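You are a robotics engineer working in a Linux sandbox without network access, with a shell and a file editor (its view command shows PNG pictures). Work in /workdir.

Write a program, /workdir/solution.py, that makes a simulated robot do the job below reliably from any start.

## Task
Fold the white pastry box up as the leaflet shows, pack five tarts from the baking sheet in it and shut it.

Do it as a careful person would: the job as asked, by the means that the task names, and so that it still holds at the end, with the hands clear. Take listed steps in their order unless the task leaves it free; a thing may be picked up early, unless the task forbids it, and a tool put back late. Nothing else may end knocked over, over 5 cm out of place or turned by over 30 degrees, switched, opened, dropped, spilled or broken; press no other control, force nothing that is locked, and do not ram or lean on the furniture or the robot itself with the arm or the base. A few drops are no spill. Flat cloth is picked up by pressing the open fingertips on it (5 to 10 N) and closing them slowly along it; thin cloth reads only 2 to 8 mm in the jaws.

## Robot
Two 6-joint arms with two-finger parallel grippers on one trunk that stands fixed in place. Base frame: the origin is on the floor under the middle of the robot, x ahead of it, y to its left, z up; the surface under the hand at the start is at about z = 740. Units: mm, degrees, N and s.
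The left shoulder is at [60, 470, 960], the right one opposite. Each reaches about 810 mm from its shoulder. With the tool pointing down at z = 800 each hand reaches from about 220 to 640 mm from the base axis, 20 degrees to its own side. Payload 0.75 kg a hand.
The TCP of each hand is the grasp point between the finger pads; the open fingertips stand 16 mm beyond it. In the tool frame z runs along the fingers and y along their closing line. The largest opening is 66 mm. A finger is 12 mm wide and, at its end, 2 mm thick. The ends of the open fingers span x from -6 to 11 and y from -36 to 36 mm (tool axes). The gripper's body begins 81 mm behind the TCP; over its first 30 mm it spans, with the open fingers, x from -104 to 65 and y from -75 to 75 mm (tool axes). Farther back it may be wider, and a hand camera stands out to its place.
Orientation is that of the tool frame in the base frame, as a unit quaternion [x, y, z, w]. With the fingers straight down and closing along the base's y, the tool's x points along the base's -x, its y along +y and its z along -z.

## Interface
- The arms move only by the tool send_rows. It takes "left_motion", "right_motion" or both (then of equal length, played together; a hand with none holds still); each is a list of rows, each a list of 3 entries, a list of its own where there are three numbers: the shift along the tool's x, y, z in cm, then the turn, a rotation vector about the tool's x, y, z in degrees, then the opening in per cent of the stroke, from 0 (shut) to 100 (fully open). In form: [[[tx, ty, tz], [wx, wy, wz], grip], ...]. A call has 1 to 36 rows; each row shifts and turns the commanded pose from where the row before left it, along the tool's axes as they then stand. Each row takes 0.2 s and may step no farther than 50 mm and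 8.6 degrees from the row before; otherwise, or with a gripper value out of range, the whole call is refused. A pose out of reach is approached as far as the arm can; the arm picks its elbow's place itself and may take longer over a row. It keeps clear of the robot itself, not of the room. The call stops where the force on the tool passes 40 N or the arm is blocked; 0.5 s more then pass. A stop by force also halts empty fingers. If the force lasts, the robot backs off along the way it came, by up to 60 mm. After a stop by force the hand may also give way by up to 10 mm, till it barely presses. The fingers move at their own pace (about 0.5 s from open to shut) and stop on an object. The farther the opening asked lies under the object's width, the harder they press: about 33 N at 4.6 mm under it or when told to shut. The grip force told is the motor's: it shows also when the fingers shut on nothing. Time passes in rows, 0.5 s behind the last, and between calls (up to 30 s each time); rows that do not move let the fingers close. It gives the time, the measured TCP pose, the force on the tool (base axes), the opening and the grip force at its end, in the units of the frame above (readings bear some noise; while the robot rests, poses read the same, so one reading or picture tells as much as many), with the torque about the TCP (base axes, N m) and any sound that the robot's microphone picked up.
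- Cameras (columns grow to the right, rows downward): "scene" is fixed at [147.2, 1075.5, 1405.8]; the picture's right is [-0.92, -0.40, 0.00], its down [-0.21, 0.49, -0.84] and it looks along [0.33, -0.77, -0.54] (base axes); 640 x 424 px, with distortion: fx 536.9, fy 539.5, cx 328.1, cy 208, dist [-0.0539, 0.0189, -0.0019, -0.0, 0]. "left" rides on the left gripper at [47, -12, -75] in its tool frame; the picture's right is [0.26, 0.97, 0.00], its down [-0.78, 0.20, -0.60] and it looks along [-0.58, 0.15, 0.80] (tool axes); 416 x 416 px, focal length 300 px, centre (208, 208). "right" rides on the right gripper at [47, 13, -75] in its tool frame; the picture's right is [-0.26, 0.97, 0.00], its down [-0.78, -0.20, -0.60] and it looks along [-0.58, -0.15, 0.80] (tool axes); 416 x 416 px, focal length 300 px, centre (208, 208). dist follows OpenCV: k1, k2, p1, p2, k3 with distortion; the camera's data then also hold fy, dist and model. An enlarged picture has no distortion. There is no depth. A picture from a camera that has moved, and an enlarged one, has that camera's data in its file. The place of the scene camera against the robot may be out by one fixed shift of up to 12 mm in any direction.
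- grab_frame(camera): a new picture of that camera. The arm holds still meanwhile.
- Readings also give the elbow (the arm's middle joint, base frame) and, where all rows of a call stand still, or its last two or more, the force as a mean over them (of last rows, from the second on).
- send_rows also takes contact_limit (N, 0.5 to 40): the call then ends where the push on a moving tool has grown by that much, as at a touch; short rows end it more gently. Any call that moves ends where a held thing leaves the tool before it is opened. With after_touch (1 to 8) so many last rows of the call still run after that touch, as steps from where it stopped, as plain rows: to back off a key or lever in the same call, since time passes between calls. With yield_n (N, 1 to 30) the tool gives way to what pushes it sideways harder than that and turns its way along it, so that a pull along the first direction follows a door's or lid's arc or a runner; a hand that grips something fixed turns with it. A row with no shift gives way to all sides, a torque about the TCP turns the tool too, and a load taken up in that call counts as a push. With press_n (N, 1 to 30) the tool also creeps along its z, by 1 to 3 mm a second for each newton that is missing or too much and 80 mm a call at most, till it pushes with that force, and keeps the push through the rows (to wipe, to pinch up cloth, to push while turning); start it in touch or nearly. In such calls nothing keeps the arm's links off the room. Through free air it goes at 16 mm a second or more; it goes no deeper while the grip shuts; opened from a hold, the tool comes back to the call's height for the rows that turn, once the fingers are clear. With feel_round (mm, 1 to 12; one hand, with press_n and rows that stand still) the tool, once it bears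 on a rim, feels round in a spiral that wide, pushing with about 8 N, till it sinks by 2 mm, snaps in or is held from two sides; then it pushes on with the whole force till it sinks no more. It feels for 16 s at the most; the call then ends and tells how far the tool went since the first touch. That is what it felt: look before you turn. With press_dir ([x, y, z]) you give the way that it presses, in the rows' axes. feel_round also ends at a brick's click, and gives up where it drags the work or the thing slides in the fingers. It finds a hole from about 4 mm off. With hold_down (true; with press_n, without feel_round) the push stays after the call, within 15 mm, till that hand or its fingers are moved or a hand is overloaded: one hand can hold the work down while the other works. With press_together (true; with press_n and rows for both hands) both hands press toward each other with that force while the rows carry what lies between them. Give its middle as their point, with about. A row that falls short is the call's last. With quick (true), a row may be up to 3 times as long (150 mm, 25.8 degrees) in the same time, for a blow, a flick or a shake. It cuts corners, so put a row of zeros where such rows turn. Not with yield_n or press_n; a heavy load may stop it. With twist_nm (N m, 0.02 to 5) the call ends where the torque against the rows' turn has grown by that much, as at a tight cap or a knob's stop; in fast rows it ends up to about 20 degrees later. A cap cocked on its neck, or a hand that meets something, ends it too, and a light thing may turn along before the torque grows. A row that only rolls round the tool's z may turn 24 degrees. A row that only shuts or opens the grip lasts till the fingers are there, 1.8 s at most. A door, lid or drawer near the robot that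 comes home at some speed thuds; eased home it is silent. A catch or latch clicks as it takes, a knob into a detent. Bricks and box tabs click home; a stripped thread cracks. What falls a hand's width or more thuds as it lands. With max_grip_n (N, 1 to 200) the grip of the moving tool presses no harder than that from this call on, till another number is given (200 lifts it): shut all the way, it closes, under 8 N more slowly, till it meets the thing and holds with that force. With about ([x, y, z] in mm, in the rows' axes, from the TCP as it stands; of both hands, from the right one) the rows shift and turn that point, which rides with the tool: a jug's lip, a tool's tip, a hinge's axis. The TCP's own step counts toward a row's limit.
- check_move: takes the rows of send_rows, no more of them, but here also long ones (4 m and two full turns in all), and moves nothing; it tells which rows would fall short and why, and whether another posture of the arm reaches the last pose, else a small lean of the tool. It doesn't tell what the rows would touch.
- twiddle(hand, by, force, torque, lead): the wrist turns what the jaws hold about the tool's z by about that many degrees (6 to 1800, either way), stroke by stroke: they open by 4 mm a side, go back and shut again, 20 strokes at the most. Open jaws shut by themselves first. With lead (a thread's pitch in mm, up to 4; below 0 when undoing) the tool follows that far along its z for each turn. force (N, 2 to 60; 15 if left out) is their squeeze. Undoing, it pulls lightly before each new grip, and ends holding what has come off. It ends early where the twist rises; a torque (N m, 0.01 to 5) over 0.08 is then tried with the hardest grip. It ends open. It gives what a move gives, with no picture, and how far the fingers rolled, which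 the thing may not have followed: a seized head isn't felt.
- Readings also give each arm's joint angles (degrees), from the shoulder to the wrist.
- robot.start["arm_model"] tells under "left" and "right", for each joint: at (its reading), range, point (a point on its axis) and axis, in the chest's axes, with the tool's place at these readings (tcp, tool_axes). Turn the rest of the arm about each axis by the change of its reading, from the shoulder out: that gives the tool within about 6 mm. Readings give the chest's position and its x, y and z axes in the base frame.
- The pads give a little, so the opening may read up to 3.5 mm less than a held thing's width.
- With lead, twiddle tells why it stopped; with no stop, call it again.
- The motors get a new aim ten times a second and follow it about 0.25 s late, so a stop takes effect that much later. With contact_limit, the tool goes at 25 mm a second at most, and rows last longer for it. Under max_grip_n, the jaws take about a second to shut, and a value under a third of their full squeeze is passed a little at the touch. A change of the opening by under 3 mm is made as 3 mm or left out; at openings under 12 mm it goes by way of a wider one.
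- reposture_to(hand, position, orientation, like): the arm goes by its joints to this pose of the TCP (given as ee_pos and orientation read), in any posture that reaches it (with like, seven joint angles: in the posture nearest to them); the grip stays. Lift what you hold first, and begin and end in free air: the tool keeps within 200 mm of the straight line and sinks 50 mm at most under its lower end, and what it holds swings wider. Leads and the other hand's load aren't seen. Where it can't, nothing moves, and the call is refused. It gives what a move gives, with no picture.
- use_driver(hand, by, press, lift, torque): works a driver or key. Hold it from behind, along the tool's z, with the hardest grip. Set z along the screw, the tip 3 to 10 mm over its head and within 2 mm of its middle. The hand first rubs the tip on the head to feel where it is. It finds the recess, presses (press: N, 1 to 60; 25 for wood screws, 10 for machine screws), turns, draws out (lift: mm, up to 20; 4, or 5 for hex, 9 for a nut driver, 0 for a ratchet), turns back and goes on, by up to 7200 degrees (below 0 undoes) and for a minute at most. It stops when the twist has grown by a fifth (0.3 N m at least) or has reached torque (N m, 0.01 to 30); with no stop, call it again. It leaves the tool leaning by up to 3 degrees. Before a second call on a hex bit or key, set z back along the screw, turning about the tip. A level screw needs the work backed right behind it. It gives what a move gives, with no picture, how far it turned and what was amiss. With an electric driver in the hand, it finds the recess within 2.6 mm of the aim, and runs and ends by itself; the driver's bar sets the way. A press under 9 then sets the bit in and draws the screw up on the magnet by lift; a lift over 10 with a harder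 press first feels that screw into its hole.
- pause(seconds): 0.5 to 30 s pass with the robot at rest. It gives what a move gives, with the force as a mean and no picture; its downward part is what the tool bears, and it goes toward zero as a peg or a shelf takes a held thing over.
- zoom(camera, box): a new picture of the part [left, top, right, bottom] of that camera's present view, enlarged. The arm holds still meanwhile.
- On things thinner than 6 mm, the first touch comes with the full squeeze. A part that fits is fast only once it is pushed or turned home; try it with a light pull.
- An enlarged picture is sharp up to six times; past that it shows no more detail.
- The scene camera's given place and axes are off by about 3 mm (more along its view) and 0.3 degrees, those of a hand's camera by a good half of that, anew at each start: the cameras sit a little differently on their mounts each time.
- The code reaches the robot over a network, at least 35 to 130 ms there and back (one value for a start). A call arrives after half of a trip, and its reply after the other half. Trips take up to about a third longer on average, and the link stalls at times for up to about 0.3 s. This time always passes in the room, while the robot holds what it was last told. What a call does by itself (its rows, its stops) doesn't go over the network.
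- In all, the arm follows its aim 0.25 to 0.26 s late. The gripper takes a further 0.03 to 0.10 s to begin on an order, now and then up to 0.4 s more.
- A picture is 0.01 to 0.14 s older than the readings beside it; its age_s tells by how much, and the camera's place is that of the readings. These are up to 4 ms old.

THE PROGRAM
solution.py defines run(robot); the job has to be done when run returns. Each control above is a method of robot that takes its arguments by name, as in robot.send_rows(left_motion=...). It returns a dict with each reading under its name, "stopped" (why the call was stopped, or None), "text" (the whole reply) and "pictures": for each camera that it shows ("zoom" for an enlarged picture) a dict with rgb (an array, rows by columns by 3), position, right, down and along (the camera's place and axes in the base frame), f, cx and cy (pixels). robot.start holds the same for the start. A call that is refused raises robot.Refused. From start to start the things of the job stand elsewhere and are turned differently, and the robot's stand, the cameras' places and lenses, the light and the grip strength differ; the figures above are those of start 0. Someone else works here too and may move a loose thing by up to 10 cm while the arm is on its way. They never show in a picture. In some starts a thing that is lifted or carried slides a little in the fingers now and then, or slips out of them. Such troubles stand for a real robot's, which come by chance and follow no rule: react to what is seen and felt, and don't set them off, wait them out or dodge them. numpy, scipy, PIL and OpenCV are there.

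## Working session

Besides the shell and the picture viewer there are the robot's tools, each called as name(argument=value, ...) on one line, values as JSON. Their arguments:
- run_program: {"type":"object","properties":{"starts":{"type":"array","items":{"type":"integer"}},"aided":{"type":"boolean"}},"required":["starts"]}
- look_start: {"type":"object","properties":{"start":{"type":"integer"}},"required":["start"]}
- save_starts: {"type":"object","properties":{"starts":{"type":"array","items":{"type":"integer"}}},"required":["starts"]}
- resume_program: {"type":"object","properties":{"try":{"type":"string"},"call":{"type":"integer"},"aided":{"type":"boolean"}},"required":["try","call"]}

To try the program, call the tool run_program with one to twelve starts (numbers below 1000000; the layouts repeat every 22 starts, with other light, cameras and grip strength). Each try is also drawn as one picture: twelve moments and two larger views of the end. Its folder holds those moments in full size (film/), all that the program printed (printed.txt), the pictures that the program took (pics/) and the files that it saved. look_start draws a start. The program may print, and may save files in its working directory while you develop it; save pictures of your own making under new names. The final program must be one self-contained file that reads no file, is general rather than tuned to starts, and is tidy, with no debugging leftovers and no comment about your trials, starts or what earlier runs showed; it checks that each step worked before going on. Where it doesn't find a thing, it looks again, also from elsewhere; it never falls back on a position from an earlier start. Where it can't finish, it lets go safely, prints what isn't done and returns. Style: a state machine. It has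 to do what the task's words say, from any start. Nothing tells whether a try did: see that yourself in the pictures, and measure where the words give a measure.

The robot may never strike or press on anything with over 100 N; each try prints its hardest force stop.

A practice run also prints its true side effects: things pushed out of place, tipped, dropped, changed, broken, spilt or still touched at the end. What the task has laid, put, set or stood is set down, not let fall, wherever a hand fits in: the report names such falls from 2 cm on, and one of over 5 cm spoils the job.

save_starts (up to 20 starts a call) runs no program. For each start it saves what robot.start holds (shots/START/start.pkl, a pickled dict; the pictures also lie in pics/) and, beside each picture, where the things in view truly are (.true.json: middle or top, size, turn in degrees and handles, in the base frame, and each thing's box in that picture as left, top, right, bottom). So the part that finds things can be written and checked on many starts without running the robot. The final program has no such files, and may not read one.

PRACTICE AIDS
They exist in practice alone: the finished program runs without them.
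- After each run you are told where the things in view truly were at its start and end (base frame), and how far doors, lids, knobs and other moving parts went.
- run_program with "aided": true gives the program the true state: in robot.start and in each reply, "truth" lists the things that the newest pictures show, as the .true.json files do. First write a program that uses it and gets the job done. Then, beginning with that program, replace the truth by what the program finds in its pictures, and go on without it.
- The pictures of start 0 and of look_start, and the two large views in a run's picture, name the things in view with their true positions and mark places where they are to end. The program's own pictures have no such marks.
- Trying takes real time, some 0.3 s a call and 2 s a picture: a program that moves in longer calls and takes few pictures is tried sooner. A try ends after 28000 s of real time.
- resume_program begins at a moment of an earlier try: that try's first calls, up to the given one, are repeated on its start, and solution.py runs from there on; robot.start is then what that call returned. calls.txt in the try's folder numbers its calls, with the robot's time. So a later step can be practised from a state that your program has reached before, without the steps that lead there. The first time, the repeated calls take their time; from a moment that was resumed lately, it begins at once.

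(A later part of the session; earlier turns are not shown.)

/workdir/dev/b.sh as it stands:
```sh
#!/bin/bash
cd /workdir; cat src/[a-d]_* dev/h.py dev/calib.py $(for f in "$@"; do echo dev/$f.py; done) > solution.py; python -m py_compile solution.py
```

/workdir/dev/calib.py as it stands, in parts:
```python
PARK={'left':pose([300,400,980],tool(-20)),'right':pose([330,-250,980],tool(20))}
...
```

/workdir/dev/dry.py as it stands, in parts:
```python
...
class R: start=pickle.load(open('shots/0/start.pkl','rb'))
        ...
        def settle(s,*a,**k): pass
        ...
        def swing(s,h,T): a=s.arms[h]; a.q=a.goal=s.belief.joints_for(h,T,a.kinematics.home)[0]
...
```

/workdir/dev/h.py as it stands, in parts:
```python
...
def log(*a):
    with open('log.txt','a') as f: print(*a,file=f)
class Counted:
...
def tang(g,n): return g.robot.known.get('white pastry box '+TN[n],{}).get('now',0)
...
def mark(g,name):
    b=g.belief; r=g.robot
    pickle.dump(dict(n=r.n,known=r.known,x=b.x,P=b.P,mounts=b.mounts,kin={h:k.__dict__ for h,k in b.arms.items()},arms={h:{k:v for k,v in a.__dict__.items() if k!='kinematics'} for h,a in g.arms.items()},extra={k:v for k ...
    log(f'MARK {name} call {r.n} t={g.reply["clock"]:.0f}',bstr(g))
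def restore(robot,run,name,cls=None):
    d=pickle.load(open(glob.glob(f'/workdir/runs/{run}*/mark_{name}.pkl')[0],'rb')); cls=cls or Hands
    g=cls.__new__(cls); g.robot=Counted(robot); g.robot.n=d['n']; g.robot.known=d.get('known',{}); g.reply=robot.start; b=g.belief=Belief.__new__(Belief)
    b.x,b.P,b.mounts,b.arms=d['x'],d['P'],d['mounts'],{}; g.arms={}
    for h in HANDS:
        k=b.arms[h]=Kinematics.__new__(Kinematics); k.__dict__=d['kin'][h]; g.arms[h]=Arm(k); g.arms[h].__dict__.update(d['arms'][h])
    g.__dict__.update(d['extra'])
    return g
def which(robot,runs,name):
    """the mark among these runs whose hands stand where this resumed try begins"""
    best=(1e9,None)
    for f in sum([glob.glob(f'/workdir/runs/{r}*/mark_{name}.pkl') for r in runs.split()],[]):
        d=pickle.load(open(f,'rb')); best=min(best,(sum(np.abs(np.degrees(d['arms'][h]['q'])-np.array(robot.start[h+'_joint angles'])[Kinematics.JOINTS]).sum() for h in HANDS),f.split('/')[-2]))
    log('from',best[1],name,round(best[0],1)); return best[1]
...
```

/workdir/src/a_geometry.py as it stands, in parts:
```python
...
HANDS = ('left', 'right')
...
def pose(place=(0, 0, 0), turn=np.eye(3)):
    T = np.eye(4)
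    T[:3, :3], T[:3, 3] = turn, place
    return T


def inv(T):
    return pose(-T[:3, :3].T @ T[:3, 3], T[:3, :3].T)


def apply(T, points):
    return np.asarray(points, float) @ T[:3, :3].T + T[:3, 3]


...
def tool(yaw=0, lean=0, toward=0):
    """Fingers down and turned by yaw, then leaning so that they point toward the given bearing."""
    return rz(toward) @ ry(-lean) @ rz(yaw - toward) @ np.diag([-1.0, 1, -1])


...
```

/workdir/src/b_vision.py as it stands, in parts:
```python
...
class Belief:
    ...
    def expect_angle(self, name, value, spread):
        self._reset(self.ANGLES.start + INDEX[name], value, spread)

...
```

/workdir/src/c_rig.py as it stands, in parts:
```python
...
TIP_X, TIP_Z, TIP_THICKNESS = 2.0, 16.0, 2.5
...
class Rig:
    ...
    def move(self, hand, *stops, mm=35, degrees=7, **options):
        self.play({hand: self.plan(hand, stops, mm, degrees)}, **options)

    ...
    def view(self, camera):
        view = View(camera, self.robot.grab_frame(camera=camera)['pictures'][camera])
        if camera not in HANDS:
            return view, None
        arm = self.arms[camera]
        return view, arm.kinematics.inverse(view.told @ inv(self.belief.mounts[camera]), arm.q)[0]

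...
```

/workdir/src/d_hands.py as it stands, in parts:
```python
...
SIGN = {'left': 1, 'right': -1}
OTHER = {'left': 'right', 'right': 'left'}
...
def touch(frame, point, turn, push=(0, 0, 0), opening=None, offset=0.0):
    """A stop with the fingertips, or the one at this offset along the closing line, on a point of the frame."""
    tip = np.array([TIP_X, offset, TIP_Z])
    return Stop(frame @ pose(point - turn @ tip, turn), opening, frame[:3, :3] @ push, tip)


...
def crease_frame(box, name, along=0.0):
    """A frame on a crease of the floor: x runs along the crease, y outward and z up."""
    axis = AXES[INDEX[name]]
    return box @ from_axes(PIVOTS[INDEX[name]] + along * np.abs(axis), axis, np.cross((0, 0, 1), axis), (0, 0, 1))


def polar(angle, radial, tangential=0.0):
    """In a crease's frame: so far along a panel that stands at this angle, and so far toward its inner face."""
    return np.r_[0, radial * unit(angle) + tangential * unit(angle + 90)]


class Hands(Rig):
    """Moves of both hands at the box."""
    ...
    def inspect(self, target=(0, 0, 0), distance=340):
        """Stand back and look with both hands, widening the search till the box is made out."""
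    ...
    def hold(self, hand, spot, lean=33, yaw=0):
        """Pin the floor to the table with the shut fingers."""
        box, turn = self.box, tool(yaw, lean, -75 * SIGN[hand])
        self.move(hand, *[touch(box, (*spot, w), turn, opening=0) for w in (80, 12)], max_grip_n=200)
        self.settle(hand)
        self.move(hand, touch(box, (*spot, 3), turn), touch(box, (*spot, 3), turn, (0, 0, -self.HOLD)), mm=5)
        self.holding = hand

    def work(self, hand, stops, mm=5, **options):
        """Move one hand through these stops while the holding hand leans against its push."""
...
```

```bash
cd /workdir; for d in runs/032*/; do echo $d; cut -c1-230 $d/log.txt | tail -n +5; done
```

```text
runs/032_start15/
  15 dragged [387,47,8]
  17 dragged [387,38,2]
MARK cal call 76 t=104 box[390.  36.   3.][387,38,2] 
   >> 80 ['stopped in row 11 (left hand): the force on the tool passed its limit at 40 N (the readings are from after the stop); the commanded pose is now the measured one']
TROUBLE a move was stopped: stopped in row 11 (left hand): the force on the tool passed its limit at 40 N (the readings are from after the stop); the commanded pose is now the measured one
  26 trouble [386,35,3] l:lag[0. 0. 0.] F[-0. -4. -1.] g65 r:lag[0. 0. 0.] F[-4. -3.  2.] g0
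MARK sideleft call 86 t=120 box[389.  34.   3.][386,35,3] 
  29 poked [385,37,3] l:lag[ 0.4 -3.1  1.3] F[ 3. -1. 24.] g0 r:lag[-0.8 -1.1 -3.6] F[2. 1. 3.] g66
  30 over [385,37,3] l:lag[ 0.5 -2.9  1.3] F[ 2.  2. 24.] g0 r:lag[ 13.5 -10.8   1. ] F[-4. -4.  3.] g66
MARK sideright call 109 t=163 box[380.  44.   3.][377,45,2] sideR=0(seen 93)
   >> 114 ['stopped in row 10 (left hand): the force on the tool passed its limit at 44 N (the readings are from after the stop); the commanded pose is now the measured one']
TROUBLE a move was stopped: stopped in row 10 (left hand): the force on the tool passed its limit at 44 N (the readings are from after the stop); the commanded pose is now the measured one
  33 trouble [377,44,2] l:lag[0. 0. 0.] F[ 2. -2.  1.] g0 r:lag[2.7 2.8 0.8] F[-3. -3.  4.] g0
MARK earsleft call 120 t=178 box[380.  42.   3.][377,44,2] sideR=0(seen 94)
  36 earFR [375,46,2] l:lag[ 2.5 -2.6  1.3] F[ 3. -4. 22.] g0 r:lag[-30.5 -11.1 -50.1] F[-2. -2.  0.] g0
  37 earBR [375,46,2] l:lag[ 2.4 -2.6  1.4] F[-0.  0. 25.] g0 r:lag[-21.7 -10.3 -59.9] F[10. 11. -3.] g0
MARK earsright call 140 t=224 box[369.  52.   2.][367,54,2] sideR=0(seen 94) earFR=0(seen 99) earBR=0(seen 99)
runs/032_start7/
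  15 dragged [392,41,35]
  17 dragged [397,26,10]
  19 dragged [400,29,6]
  21 dragged [399,29,4]
Traceback (most recent call last):
  File "solution.py", line 922, in run
    try: f(robot)
         ~^^^^^^^
  File "solution.py", line 958, in run
    g=Hands(Counted(robot)); calib(g); park(g); SHOT[0]=0; g.place_box(390,40)
                                                           ~~~~~~~~~~~^^^^^^^^
  File "solution.py", line 795, in place_box
    raise Trouble('the box does not stay where it is pushed')
<run_path>.Trouble: the box does not stay where it is pushed
```

```bash
cd /workdir; cat > dev/e15.py <<'E'
O=[]
def flush(*a): log(*a,*O); O.clear()
def rec(g,h,frame,off,name,tag=''):
    T=inv(frame)@g.at(h); p=apply(T,(TIP_X,off,16)); F=frame[:3,:3].T@np.array(g.reply[h+'_wrist_force']); H=apply(inv(frame)@g.at(OTHER[h]),(TIP_X,0,16)); g.robot.grab_frame(camera=h)
    O.append(f'[{tag}a{tang(g,name):.1f} tip{p[1]:.1f},{p[2]:.1f} F{F[1]:.0f},{F[2]:.0f} H{H[1]:.0f}]'); return tang(g,name)
def vpoke(g,h,name,along,L,P,end,roll=9,parts=(6,14,22,32,44,56)):
    s=SIGN[h]; frame=crease_frame(g.box,name,along); turn=tool(90-90*s,roll,-90); off=s*33
    def at(point,force=(0,0,0)): return touch(frame,np.array(point,float),turn,force,66,off)
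    g.move(h,at((0,L+6,70)),at((0,L+6,10)),max_grip_n=200); g.settle(h)
    g.work(h,[at((0,L+6,-1)),at((0,L+6,-1),(0,0,-5))],4); rec(g,h,frame,off,name,'land ')
    g.work(h,[at((0,L,-1),(0,-8,-4)),at((0,L,-1),(0,-P,-3))],3); rec(g,h,frame,off,name,'push ')
    a0=0
    for a1 in parts:
        g.work(h,[at(polar(a,L,-1),polar(a,-P*min(1,1.5-a/60),min(7,a/2.2))) for a in np.arange(a0+2,a1+1,2 if a0<30 else 4)],4); a0=a1
        a=rec(g,h,frame,off,name,f'{a1}:')
        if a<a1-15 or a1>=end: break
    g.work(h,[at(polar(a1,L)),at(polar(a1,L+14)),at(polar(a1/2,L+18))],10); a=rec(g,h,frame,off,name,'rest '); flush(name); return a
@guarded
def run(robot):
    g=restore(robot,which(robot,'032','cal'),'cal'); SHOT[0]=0
    for h in HANDS:
        name='side'+h[0].upper()
        def f():
            g.hold(OTHER[h],(-10,-35*SIGN[h]))
            for i in range(3):
                if vpoke(g,h,name,-10,45,18,56)>15: break
        try: f()
        except Trouble as e: flush(e)
        g.view('scene'); g.belief.expect_angle(name,tang(g,name),2); g.inspect(); mark(g,name)
E
dev/b.sh e15
```

```text
(no output)
```

resume_program(try="032_start15", call=76, aided=true)

```text
start 15: the program ran to its end; ended at 181 s after 72 calls; force stops 0; side effects: tart sheet was pushed out of place; picture: runs/033_start15/film.png
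truly, at the start (base frame, mm): white pastry box middle [338.0, 277.0, 741.0], turned -87.0 degrees; tart middle [497.0, -5.0, 753.0], turned 136.0 degrees; white pastry box inside top [339.0, 277.0, 743.0], turned -87.0 degrees; tart middle [357.0, -37.0, 753.0], turned -104.0 degrees; tart middle [387.0, -121.0, 753.0], turned -64.0 degrees; tart middle [412.0, 21.0, 753.0], turned 176.0 degrees; tart middle [442.0, -63.0, 753.0], turned -144.0 degrees; baking sheet middle [413.0, -35.0, 744.0], turned 136.0 degrees; white pastry box right side middle [345.0, 156.0, 741.0], turned to 0.0 degrees (shut 90.0, open 0.0); white pastry box back wall middle [434.0, 283.0, 741.0], turned to -0.0 degrees (shut 90.0, open 0.0); white pastry box front wall middle [241.0, 272.0, 741.0], turned to -0.0 degrees (shut 90.0, open 0.0); white pastry box right back ear middle [441.0, 162.0, 741.0], turned to 0.0 degrees (shut 90.0, open 0.0); white pastry box right front ear middle [246.0, 150.0, 741.0], turned to -0.0 degrees (shut 90.0, open 0.0); white pastry box wall top middle [215.0, 270.0, 741.0], turned to -0.0 degrees (shut 90.0, open 0.0); white pastry box inner wall middle [190.0, 269.0, 741.0], turned to 0.0 degrees (shut 90.0, open 0.0); white pastry box left side middle [330.0, 399.0, 741.0], turned to 0.0 degrees (shut 90.0, open 0.0)
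truly, at the end (base frame, mm): white pastry box middle [415.0, -9.0, 742.0], turned -84.0 degrees; tart middle [480.0, -332.0, 753.0], turned 137.0 degrees; white pastry box inside top [417.0, -9.0, 743.0], turned -84.0 degrees; tart middle [340.0, -365.0, 753.0], turned -103.0 degrees; tart middle [394.0, -307.0, 753.0], turned 177.0 degrees; tart middle [426.0, -391.0, 753.0], turned -143.0 degrees; white pastry box right front ear middle [330.0, -141.0, 742.0], turned to 0.4 degrees (shut 90.0, open 0.0); white pastry box left front ear middle [303.0, 101.0, 742.0], turned to 0.5 degrees (shut 90.0, open 0.0); white pastry box left side middle [401.0, 112.0, 742.0], turned to 0.2 degrees (shut 90.0, open 0.0); white pastry box front wall middle [319.0, -20.0, 742.0], turned to 0.1 degrees (shut 90.0, open 0.0); white pastry box wall top middle [293.0, -22.0, 742.0], turned to 0.0 degrees (shut 90.0, open 0.0); white pastry box inner wall middle [268.0, -25.0, 742.0], turned to 0.0 degrees (shut 90.0, open 0.0); white pastry box right side middle [429.0, -130.0, 742.0], turned to 0.6 degrees (shut 90.0, open 0.0); white pastry box left back ear middle [497.0, 123.0, 742.0], turned to 0.5 degrees (shut 90.0, open 0.0); white pastry box right back ear middle [524.0, -119.0, 742.0], turned to 0.6 degrees (shut 90.0, open 0.0); white pastry box back wall middle [511.0, 2.0, 742.0], turned to 0.0 degrees (shut 90.0, open 0.0)
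truly, parts that move: white pastry box right side turns from 90 (shut) to 0 (open) degrees: 0 at the start, 0 to 0.6 on the way, 0.6 at the end; white pastry box back wall turns from 90 (shut) to 0 (open) degrees: -0 at the start, -0 to 0.1 on the way, 0 at the end; white pastry box front wall turns from 90 (shut) to 0 (open) degrees: -0 at the start, -0 to 0.3 on the way, 0.1 at the end; white pastry box right back ear turns from 90 (shut) to 0 (open) degrees: 0 at the start, 0 to 0.6 on the way, 0.6 at the end; white pastry box right front ear turns from 90 (shut) to 0 (open) degrees: -0 at the start, -0 to 0.5 on the way, 0.4 at the end; white pastry box wall top turns from 90 (shut) to 0 (open) degrees: -0 at the start, -0 to -0 on the way, 0 at the end; white pastry box inner wall turns from 90 (shut) to 0 (open) degrees: 0 at the start, 0 to 0 on the way, 0 at the end; white pastry box left side turns from 90 (shut) to 0 (open) degrees: 0 at the start, -0.1 to 0.6 on the way, 0.2 at the end
```

```bash
cd /workdir; for d in runs/033*/; do echo $d; cat $d/log.txt; done
```

```text
runs/033_start15/
from 032_start15 cal 0.7
sideL [land a0.3 tip52.2,-2.4 F1,11 H-135] [push a0.5 tip37.2,-2.2 F19,-6 H-138] [6:a0.5 tip38.0,-1.1 F-0,-6 H-135] [14:a0.5 tip33.0,4.4 F0,-7 H-136] [22:a0.5 tip31.1,7.9 F1,-7 H-136] [rest a0.5 tip124.1,-0.8 F-1,3 H-156]
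sideL [land a0.5 tip71.7,-2.2 F-5,13 H-158] [push a-0.0 tip4.3,2.9 F-1,-6 H-138] [6:a-0.0 tip1.2,10.3 F1,-7 H-137] [14:a-0.0 tip-3.9,18.7 F-1,-7 H-136] [22:a-0.0 tip-6.4,22.7 F-2,-7 H-136] [rest a0.0 tip89.0,8.9 F-2,4 H-156]
sideL [land a0.0 tip57.8,-2.1 F-2,10 H-157] [push a-0.1 tip-10.6,5.0 F-3,-6 H-139] [6:a-0.1 tip-12.9,12.1 F0,-7 H-139] [14:a-0.1 tip-17.4,20.5 F-1,-5 H-138] [22:a-0.1 tip-20.8,24.8 F-3,-7 H-137] [rest a0.1 tip74.6,10.0 F-2,3 H-156]
MARK sideL call 131 t=159 box[411.  -3.   6.][408,-2,6] 
   >> 143 ['stopped in row 7 (right hand): the arm was blocked (hand on something outside); the commanded pose is now the measured one']
a move was stopped: stopped in row 7 (right hand): the arm was blocked (hand on something outside); the commanded pose is now the measured one [land a0.4 tip61.0,-1.6 F-3,9 H-148]
MARK sideR call 148 t=180 box[418. -10.   7.][415,-9,6] 
```

```bash
cd /workdir; cat > dev/e16.py <<'E'
@guarded
def run(robot):
    g=Hands(Counted(robot)); r=g.robot; g.swing('left',pose((300,400,790),tool(0)))
    def go(z,y=0,n=3,w=0): 
        o=r.send_rows(left_motion=[[[0,y/10/n,z/10/n],[w/n,0,0],0]]*n); return o
    def s(o): return f"{np.array(o['left_ee_pos'])} F{np.array(o['left_wrist_force']).round()}"
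    log('up',s(go(0)))
    for d in (54,58,62,66,70,74):
        a=go(d,n=8); b=go(0,n=1); c=go(-d,n=4); log(d,s(a),'|',s(b),'|',s(c))
        if c['left_ee_pos'][2]>800: g.swing('left',pose((300,400,790),tool(0)))
    log(a['text'])
E
dev/b.sh e16
```

```text
(no output)
```

run_program(starts=[17], aided=true)

```text
start 17: the program ran to its end; ended at 35 s after 26 calls; force stops 6, the hardest at 60 N; side effects: none; picture: runs/034_start17/film.png
truly, at the start (base frame, mm): white pastry box middle [312.0, 84.0, 741.0], turned -87.0 degrees; tart middle [490.0, -304.0, 753.0], turned -9.0 degrees; white pastry box inside top [314.0, 84.0, 743.0], turned -87.0 degrees; tart middle [403.0, -281.0, 753.0], turned -49.0 degrees; tart middle [474.0, -225.0, 753.0], turned -89.0 degrees; tart middle [458.0, -147.0, 753.0], turned -169.0 degrees; tart middle [388.0, -202.0, 753.0], turned -129.0 degrees; white pastry box back wall middle [409.0, 88.0, 741.0], turned to -0.0 degrees (shut 90.0, open 0.0); white pastry box right side middle [318.0, -38.0, 741.0], turned to 0.0 degrees (shut 90.0, open 0.0); white pastry box right back ear middle [414.0, -33.0, 741.0], turned to 0.0 degrees (shut 90.0, open 0.0); white pastry box front wall middle [216.0, 79.0, 741.0], turned to -0.0 degrees (shut 90.0, open 0.0); white pastry box left side middle [306.0, 205.0, 741.0], turned to 0.0 degrees (shut 90.0, open 0.0); white pastry box left back ear middle [402.0, 210.0, 741.0], turned to 0.0 degrees (shut 90.0, open 0.0); white pastry box lid middle [500.0, 93.0, 741.0], turned to 0.0 degrees (shut 90.0, open 0.0); white pastry box right front ear middle [219.0, -43.0, 741.0], turned to -0.0 degrees (shut 90.0, open 0.0); white pastry box right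 lid wing middle [509.0, -18.0, 741.0], turned to 0.0 degrees (shut 90.0, open 0.0)
truly, at the end (base frame, mm): white pastry box middle [312.0, 84.0, 741.0], turned -87.0 degrees; tart middle [490.0, -304.0, 753.0], turned -9.0 degrees; white pastry box inside top [314.0, 84.0, 743.0], turned -87.0 degrees; tart middle [403.0, -281.0, 753.0], turned -49.0 degrees; tart middle [474.0, -225.0, 753.0], turned -89.0 degrees; tart middle [458.0, -147.0, 753.0], turned -169.0 degrees; tart middle [388.0, -202.0, 753.0], turned -129.0 degrees; white pastry box left side middle [306.0, 205.0, 741.0], turned to 0.0 degrees (shut 90.0, open 0.0); white pastry box left back ear middle [402.0, 210.0, 741.0], turned to 0.0 degrees (shut 90.0, open 0.0); white pastry box left front ear middle [207.0, 200.0, 741.0], turned to -0.0 degrees (shut 90.0, open 0.0); white pastry box left lid wing middle [498.0, 204.0, 741.0], turned to 0.0 degrees (shut 90.0, open 0.0); baking sheet middle [435.0, -233.0, 744.0], turned -169.0 degrees; white pastry box back wall middle [409.0, 88.0, 741.0], turned to -0.0 degrees (shut 90.0, open 0.0); white pastry box front wall middle [216.0, 79.0, 741.0], turned to -0.0 degrees (shut 90.0, open 0.0); leaflet middle [648.0, 520.0, 873.0], turned -93.0 degrees; white pastry box lid middle [500.0, 93.0, 741.0], turned to 0.0 degrees (shut 90.0, open 0.0)
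truly, parts that move: white pastry box back wall turns from 90 (shut) to 0 (open) degrees: -0 at the start, -0 to -0 on the way, -0 at the end; white pastry box right side turns from 90 (shut) to 0 (open) degrees: 0 at the start, 0 to 0 on the way, 0 at the end; white pastry box right back ear turns from 90 (shut) to 0 (open) degrees: 0 at the start, 0 to 0 on the way, 0 at the end; white pastry box front wall turns from 90 (shut) to 0 (open) degrees: -0 at the start, -0 to -0 on the way, -0 at the end; white pastry box left side turns from 90 (shut) to 0 (open) degrees: 0 at the start, 0 to 0 on the way, 0 at the end; white pastry box left back ear turns from 90 (shut) to 0 (open) degrees: 0 at the start, 0 to 0 on the way, 0 at the end; white pastry box lid turns from 90 (shut) to 0 (open) degrees: 0 at the start, 0 to 0 on the way, 0 at the end; white pastry box right front ear turns from 90 (shut) to 0 (open) degrees: -0 at the start, -0 to -0 on the way, -0 at the end
```

```bash
cd /workdir; for d in runs/034*/; do cut -c1-200 $d/log.txt | grep -v '^right_\|^chest'; done; sed -n '80,84p' runs/033_start15/calls.txt | cut -c1-250
```

```text
up [297.  400.4 785.6] F[ 2. -0. -5.]
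   >> 3 ['stopped in row 7 (left hand): the force on the tool passed its limit at 40 N (the readings are from after the stop); the commanded pose is now the measured one']
54 [299.2 402.  756.6] F[2. 2. 1.] | [299.2 402.  756.6] F[1. 1. 1.] | [296.1 400.4 806. ] F[-0.  1. -7.]
   >> 7 ['stopped in row 8 (left hand): the force on the tool passed its limit at 47 N (the readings are from after the stop); the commanded pose is now the measured one']
58 [299.6 399.9 756.4] F[-1.  0.  6.] | [299.5 399.8 756.5] F[ 3. -2. -3.] | [295.3 400.6 812.6] F[-1. -0. -7.]
   >> 11 ['stopped in row 7 (left hand): the force on the tool passed its limit at 60 N (the readings are from after the stop); the commanded pose is now the measured one']
62 [300.6 400.3 756.3] F[-1. -1.  7.] | [300.3 400.2 756.6] F[ 4. -1. -7.] | [295.3 401.6 815. ] F[-1.  0. -7.]
   >> 15 ['stopped in row 7 (left hand): the force on the tool passed its limit at 46 N (the readings are from after the stop); the commanded pose is now the measured one']
66 [298.2 400.8 756.2] F[-0. -1.  7.] | [298.1 400.8 756.3] F[-1. -2.  2.] | [293.3 401.8 818.7] F[-0.  1. -8.]
   >> 19 ['stopped in row 7 (left hand): the force on the tool passed its limit at 46 N (the readings are from after the stop); the commanded pose is now the measured one']
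70 [300.2 400.3 756.3] F[-2. -1.  6.] | [299.9 400.2 756.6] F[ 4. -2. -7.] | [295.3 402.3 824.1] F[-0.  1. -7.]
   >> 23 ['stopped in row 6 (left hand): the force on the tool passed its limit at 54 N (the readings are from after the stop); the commanded pose is now the measured one']
74 [299.8 401.1 756.3] F[-1. -1.  7.] | [299.7 401.  756.4] F[ 2. -2. -3.] | [294.3 403.4 827.4] F[ 0. -0. -7.]
clock: 31.9
left_ee_pos: [299.8, 401.1, 756.3]
left_orientation: [0.001, 1.0, 0.0, -0.001]
left_wrist_force: [-1.1, -1.4, 6.6]
left_ft_torque: [-0.04, 0.04, -0.07]
left_finger_gap: 0.0
left_grip_force: 0.0
left_joint angles: [16.0, 15.3, 0.0, 142.5, 0.0, 22.4, 15.9]
left_elbow: [190.9, 431.8, 1234.1]
left joints allow a turn about the tool's z of: [190.0, -160.0]
stops so far: 6, the hardest at 60 N
stopped in row 6 (left hand): the force on the tool passed its limit at 54 N (the readings are from after the stop); the commanded pose is now the measured one
80 113.8 s send_rows
81 115.3 s send_rows
82 115.4 s grab_frame
83 117.4 s send_rows
84 117.9 s grab_frame
```

```bash
cd /workdir; cat > dev/e16.py <<'E'
@guarded
def run(robot):
    g=Hands(Counted(robot)); r=g.robot; g.swing('right',PARK['right']); P=pose((370,0,790),tool(0)); g.swing('left',P)
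    def go(z,y=0,n=3,w=0): return r.send_rows(left_motion=[[[0,y/10/n,z/10/n],[w/n,0,0],0]]*n)
    def s(o): return f"{np.array(o['left_ee_pos'])} F{np.array(o['left_wrist_force']).round()}"
    log('up',s(go(0)))
    for d in (52,56,59,62,66):
        go(25); a=go(d-25,n=8); b=go(0,n=1); c=go(-d,n=4); log(d,s(a),'|',s(b),'|',s(c)); g.swing('left',P)
    for w in (0,-6,-12):
        go(25); go(25,n=6); a=go(0,y=-16*np.radians(w),w=w); b=go(0,n=1); c=go(-50,n=4); log('w',w,s(a),'|',s(b),'|',s(c)); g.swing('left',P)
E
dev/b.sh e16
```

```text
(no output)
```

run_program(starts=[17], aided=true)

```text
start 17: the program ran to its end; ended at 59 s after 46 calls; force stops 4, the hardest at 40 N; side effects: none; picture: runs/035_start17/film.png
truly, at the start (base frame, mm): white pastry box middle [312.0, 84.0, 741.0], turned -87.0 degrees; tart middle [490.0, -304.0, 753.0], turned -9.0 degrees; white pastry box inside top [314.0, 84.0, 743.0], turned -87.0 degrees; tart middle [403.0, -281.0, 753.0], turned -49.0 degrees; tart middle [474.0, -225.0, 753.0], turned -89.0 degrees; tart middle [458.0, -147.0, 753.0], turned -169.0 degrees; tart middle [388.0, -202.0, 753.0], turned -129.0 degrees; white pastry box back wall middle [409.0, 88.0, 741.0], turned to -0.0 degrees (shut 90.0, open 0.0); white pastry box right side middle [318.0, -38.0, 741.0], turned to 0.0 degrees (shut 90.0, open 0.0); white pastry box right back ear middle [414.0, -33.0, 741.0], turned to 0.0 degrees (shut 90.0, open 0.0); white pastry box front wall middle [216.0, 79.0, 741.0], turned to -0.0 degrees (shut 90.0, open 0.0); white pastry box left side middle [306.0, 205.0, 741.0], turned to 0.0 degrees (shut 90.0, open 0.0); white pastry box left back ear middle [402.0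, 210.0, 741.0], turned to 0.0 degrees (shut 90.0, open 0.0); white pastry box lid middle [500.0, 93.0, 741.0], turned to 0.0 degrees (shut 90.0, open 0.0); white pastry box right front ear middle [219.0, -43.0, 741.0], turned to -0.0 degrees (shut 90.0, open 0.0); white pastry box right lid wing middle [509.0, -18.0, 741.0], turned to 0.0 degrees (shut 90.0, open 0.0)
truly, at the end (base frame, mm): white pastry box middle [337.0, 47.0, 741.0], turned -88.0 degrees; tart middle [490.0, -304.0, 753.0], turned -9.0 degrees; white pastry box inside top [339.0, 47.0, 743.0], turned -88.0 degrees; tart middle [403.0, -281.0, 753.0], turned -49.0 degrees; tart middle [474.0, -225.0, 753.0], turned -89.0 degrees; tart middle [458.0, -147.0, 753.0], turned -169.0 degrees; tart middle [388.0, -202.0, 753.0], turned -129.0 degrees; white pastry box back wall middle [434.0, 51.0, 741.0], turned to -0.0 degrees (shut 90.0, open 0.0); white pastry box right side middle [342.0, -74.0, 742.0], turned to 0.2 degrees (shut 90.0, open 0.0); white pastry box right back ear middle [438.0, -71.0, 742.0], turned to 0.4 degrees (shut 90.0, open 0.0); white pastry box front wall middle [241.0, 44.0, 742.0], turned to 0.2 degrees (shut 90.0, open 0.0); white pastry box right front ear middle [243.0, -78.0, 742.0], turned to -0.0 degrees (shut 90.0, open 0.0); white pastry box wall top middle [215.0, 43.0, 742.0], turned to -0.0 degrees (shut 90.0, open 0.0); white pastry box left side middle [333.0, 169.0, 742.0], turned to 0.1 degrees (shut 90.0, open 0.0); white pastry box lid middle [525.0, 54.0, 742.0], turned to 0.0 degrees (shut 90.0, open 0.0); white pastry box left back ear middle [429.0, 172.0, 742.0], turned to 0.5 degrees (shut 90.0, open 0.0)
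truly, parts that move: white pastry box back wall turns from 90 (shut) to 0 (open) degrees: -0 at the start, -0 to 0.2 on the way, -0 at the end; white pastry box right side turns from 90 (shut) to 0 (open) degrees: 0 at the start, 0 to 0.2 on the way, 0.2 at the end; white pastry box right back ear turns from 90 (shut) to 0 (open) degrees: 0 at the start, 0 to 0.4 on the way, 0.4 at the end; white pastry box front wall turns from 90 (shut) to 0 (open) degrees: -0 at the start, -0 to 0.6 on the way, 0.2 at the end; white pastry box left side turns from 90 (shut) to 0 (open) degrees: 0 at the start, 0 to 0.1 on the way, 0.1 at the end; white pastry box left back ear turns from 90 (shut) to 0 (open) degrees: 0 at the start, 0 to 0.5 on the way, 0.5 at the end; white pastry box lid turns from 90 (shut) to 0 (open) degrees: 0 at the start, -0.2 to 0 on the way, 0 at the end; white pastry box right front ear turns from 90 (shut) to 0 (open) degrees: -0 at the start, -0 to -0 on the way, -0 at the end
```

```bash
cd /workdir; for d in runs/035*/; do cut -c1-200 $d/log.txt; done
```

```text
up [367.4   5.6 781.3] F[-8. 12.  3.]
52 [372.   -2.1 759.6] F[-12.  19.  30.] | [372.2  -2.4 759.7] F[-11.  18.  30.] | [365.6   7.6 765.5] F[ 4. -7. -6.]
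   >> 10 ['stopped in row 8 (left hand): the force on the tool passed its limit at 40 N (the readings are from after the stop); the commanded pose is now the measured one']
56 [373.7  -3.8 759.8] F[ 2. -2. -1.] | [373.7  -3.8 759.8] F[ 2. -1. -0.] | [370.9   0.6 802.6] F[  8. -11.  -5.]
   >> 15 ['stopped in row 8 (left hand): the force on the tool passed its limit at 40 N (the readings are from after the stop); the commanded pose is now the measured one']
59 [373.9  -4.4 760.1] F[ 1. -2.  1.] | [373.9  -4.4 760.2] F[ 1. -3. -0.] | [370.5   1.2 803.3] F[ 1. -1. -6.]
   >> 20 ['stopped in row 8 (left hand): the force on the tool passed its limit at 40 N (the readings are from after the stop); the commanded pose is now the measured one']
62 [373.6  -4.5 759.9] F[ 3. -5.  0.] | [373.6  -4.4 759.9] F[ 2. -2.  0.] | [369.7   1.7 805.8] F[ 1. -2. -6.]
   >> 25 ['stopped in row 8 (left hand): the force on the tool passed its limit at 40 N (the readings are from after the stop); the commanded pose is now the measured one']
66 [374.8  -5.9 759.9] F[ 2. -4. -0.] | [374.8  -5.8 760. ] F[ 2. -4.  0.] | [370.8   0.6 811.3] F[ 1. -2. -6.]
w 0 [372.7  -2.4 759.4] F[-12.  18.  28.] | [372.8  -2.6 759.4] F[-11.  16.  29.] | [366.5   7.1 764.7] F[ 4. -7. -6.]
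w -6 [372.5  -4.6 759.1] F[-8. 12. 25.] | [372.5  -4.6 759.1] F[-8. 14. 24.] | [366.7   3.3 767.3] F[-2.  5. -4.]
   >> 45 ['left hand out of reach, approached as far as the arm can: row 4 (row 4: joint 2 at its end (1 is at the shoulder); short by 7.0 mm and 0.0 degrees)']
w -12 [371.6  -5.8 758.8] F[-5.  7. 20.] | [371.6  -5.8 758.8] F[-6.  7. 20.] | [367.9   0.8 772.2] F[-9. 16.  1.]
```

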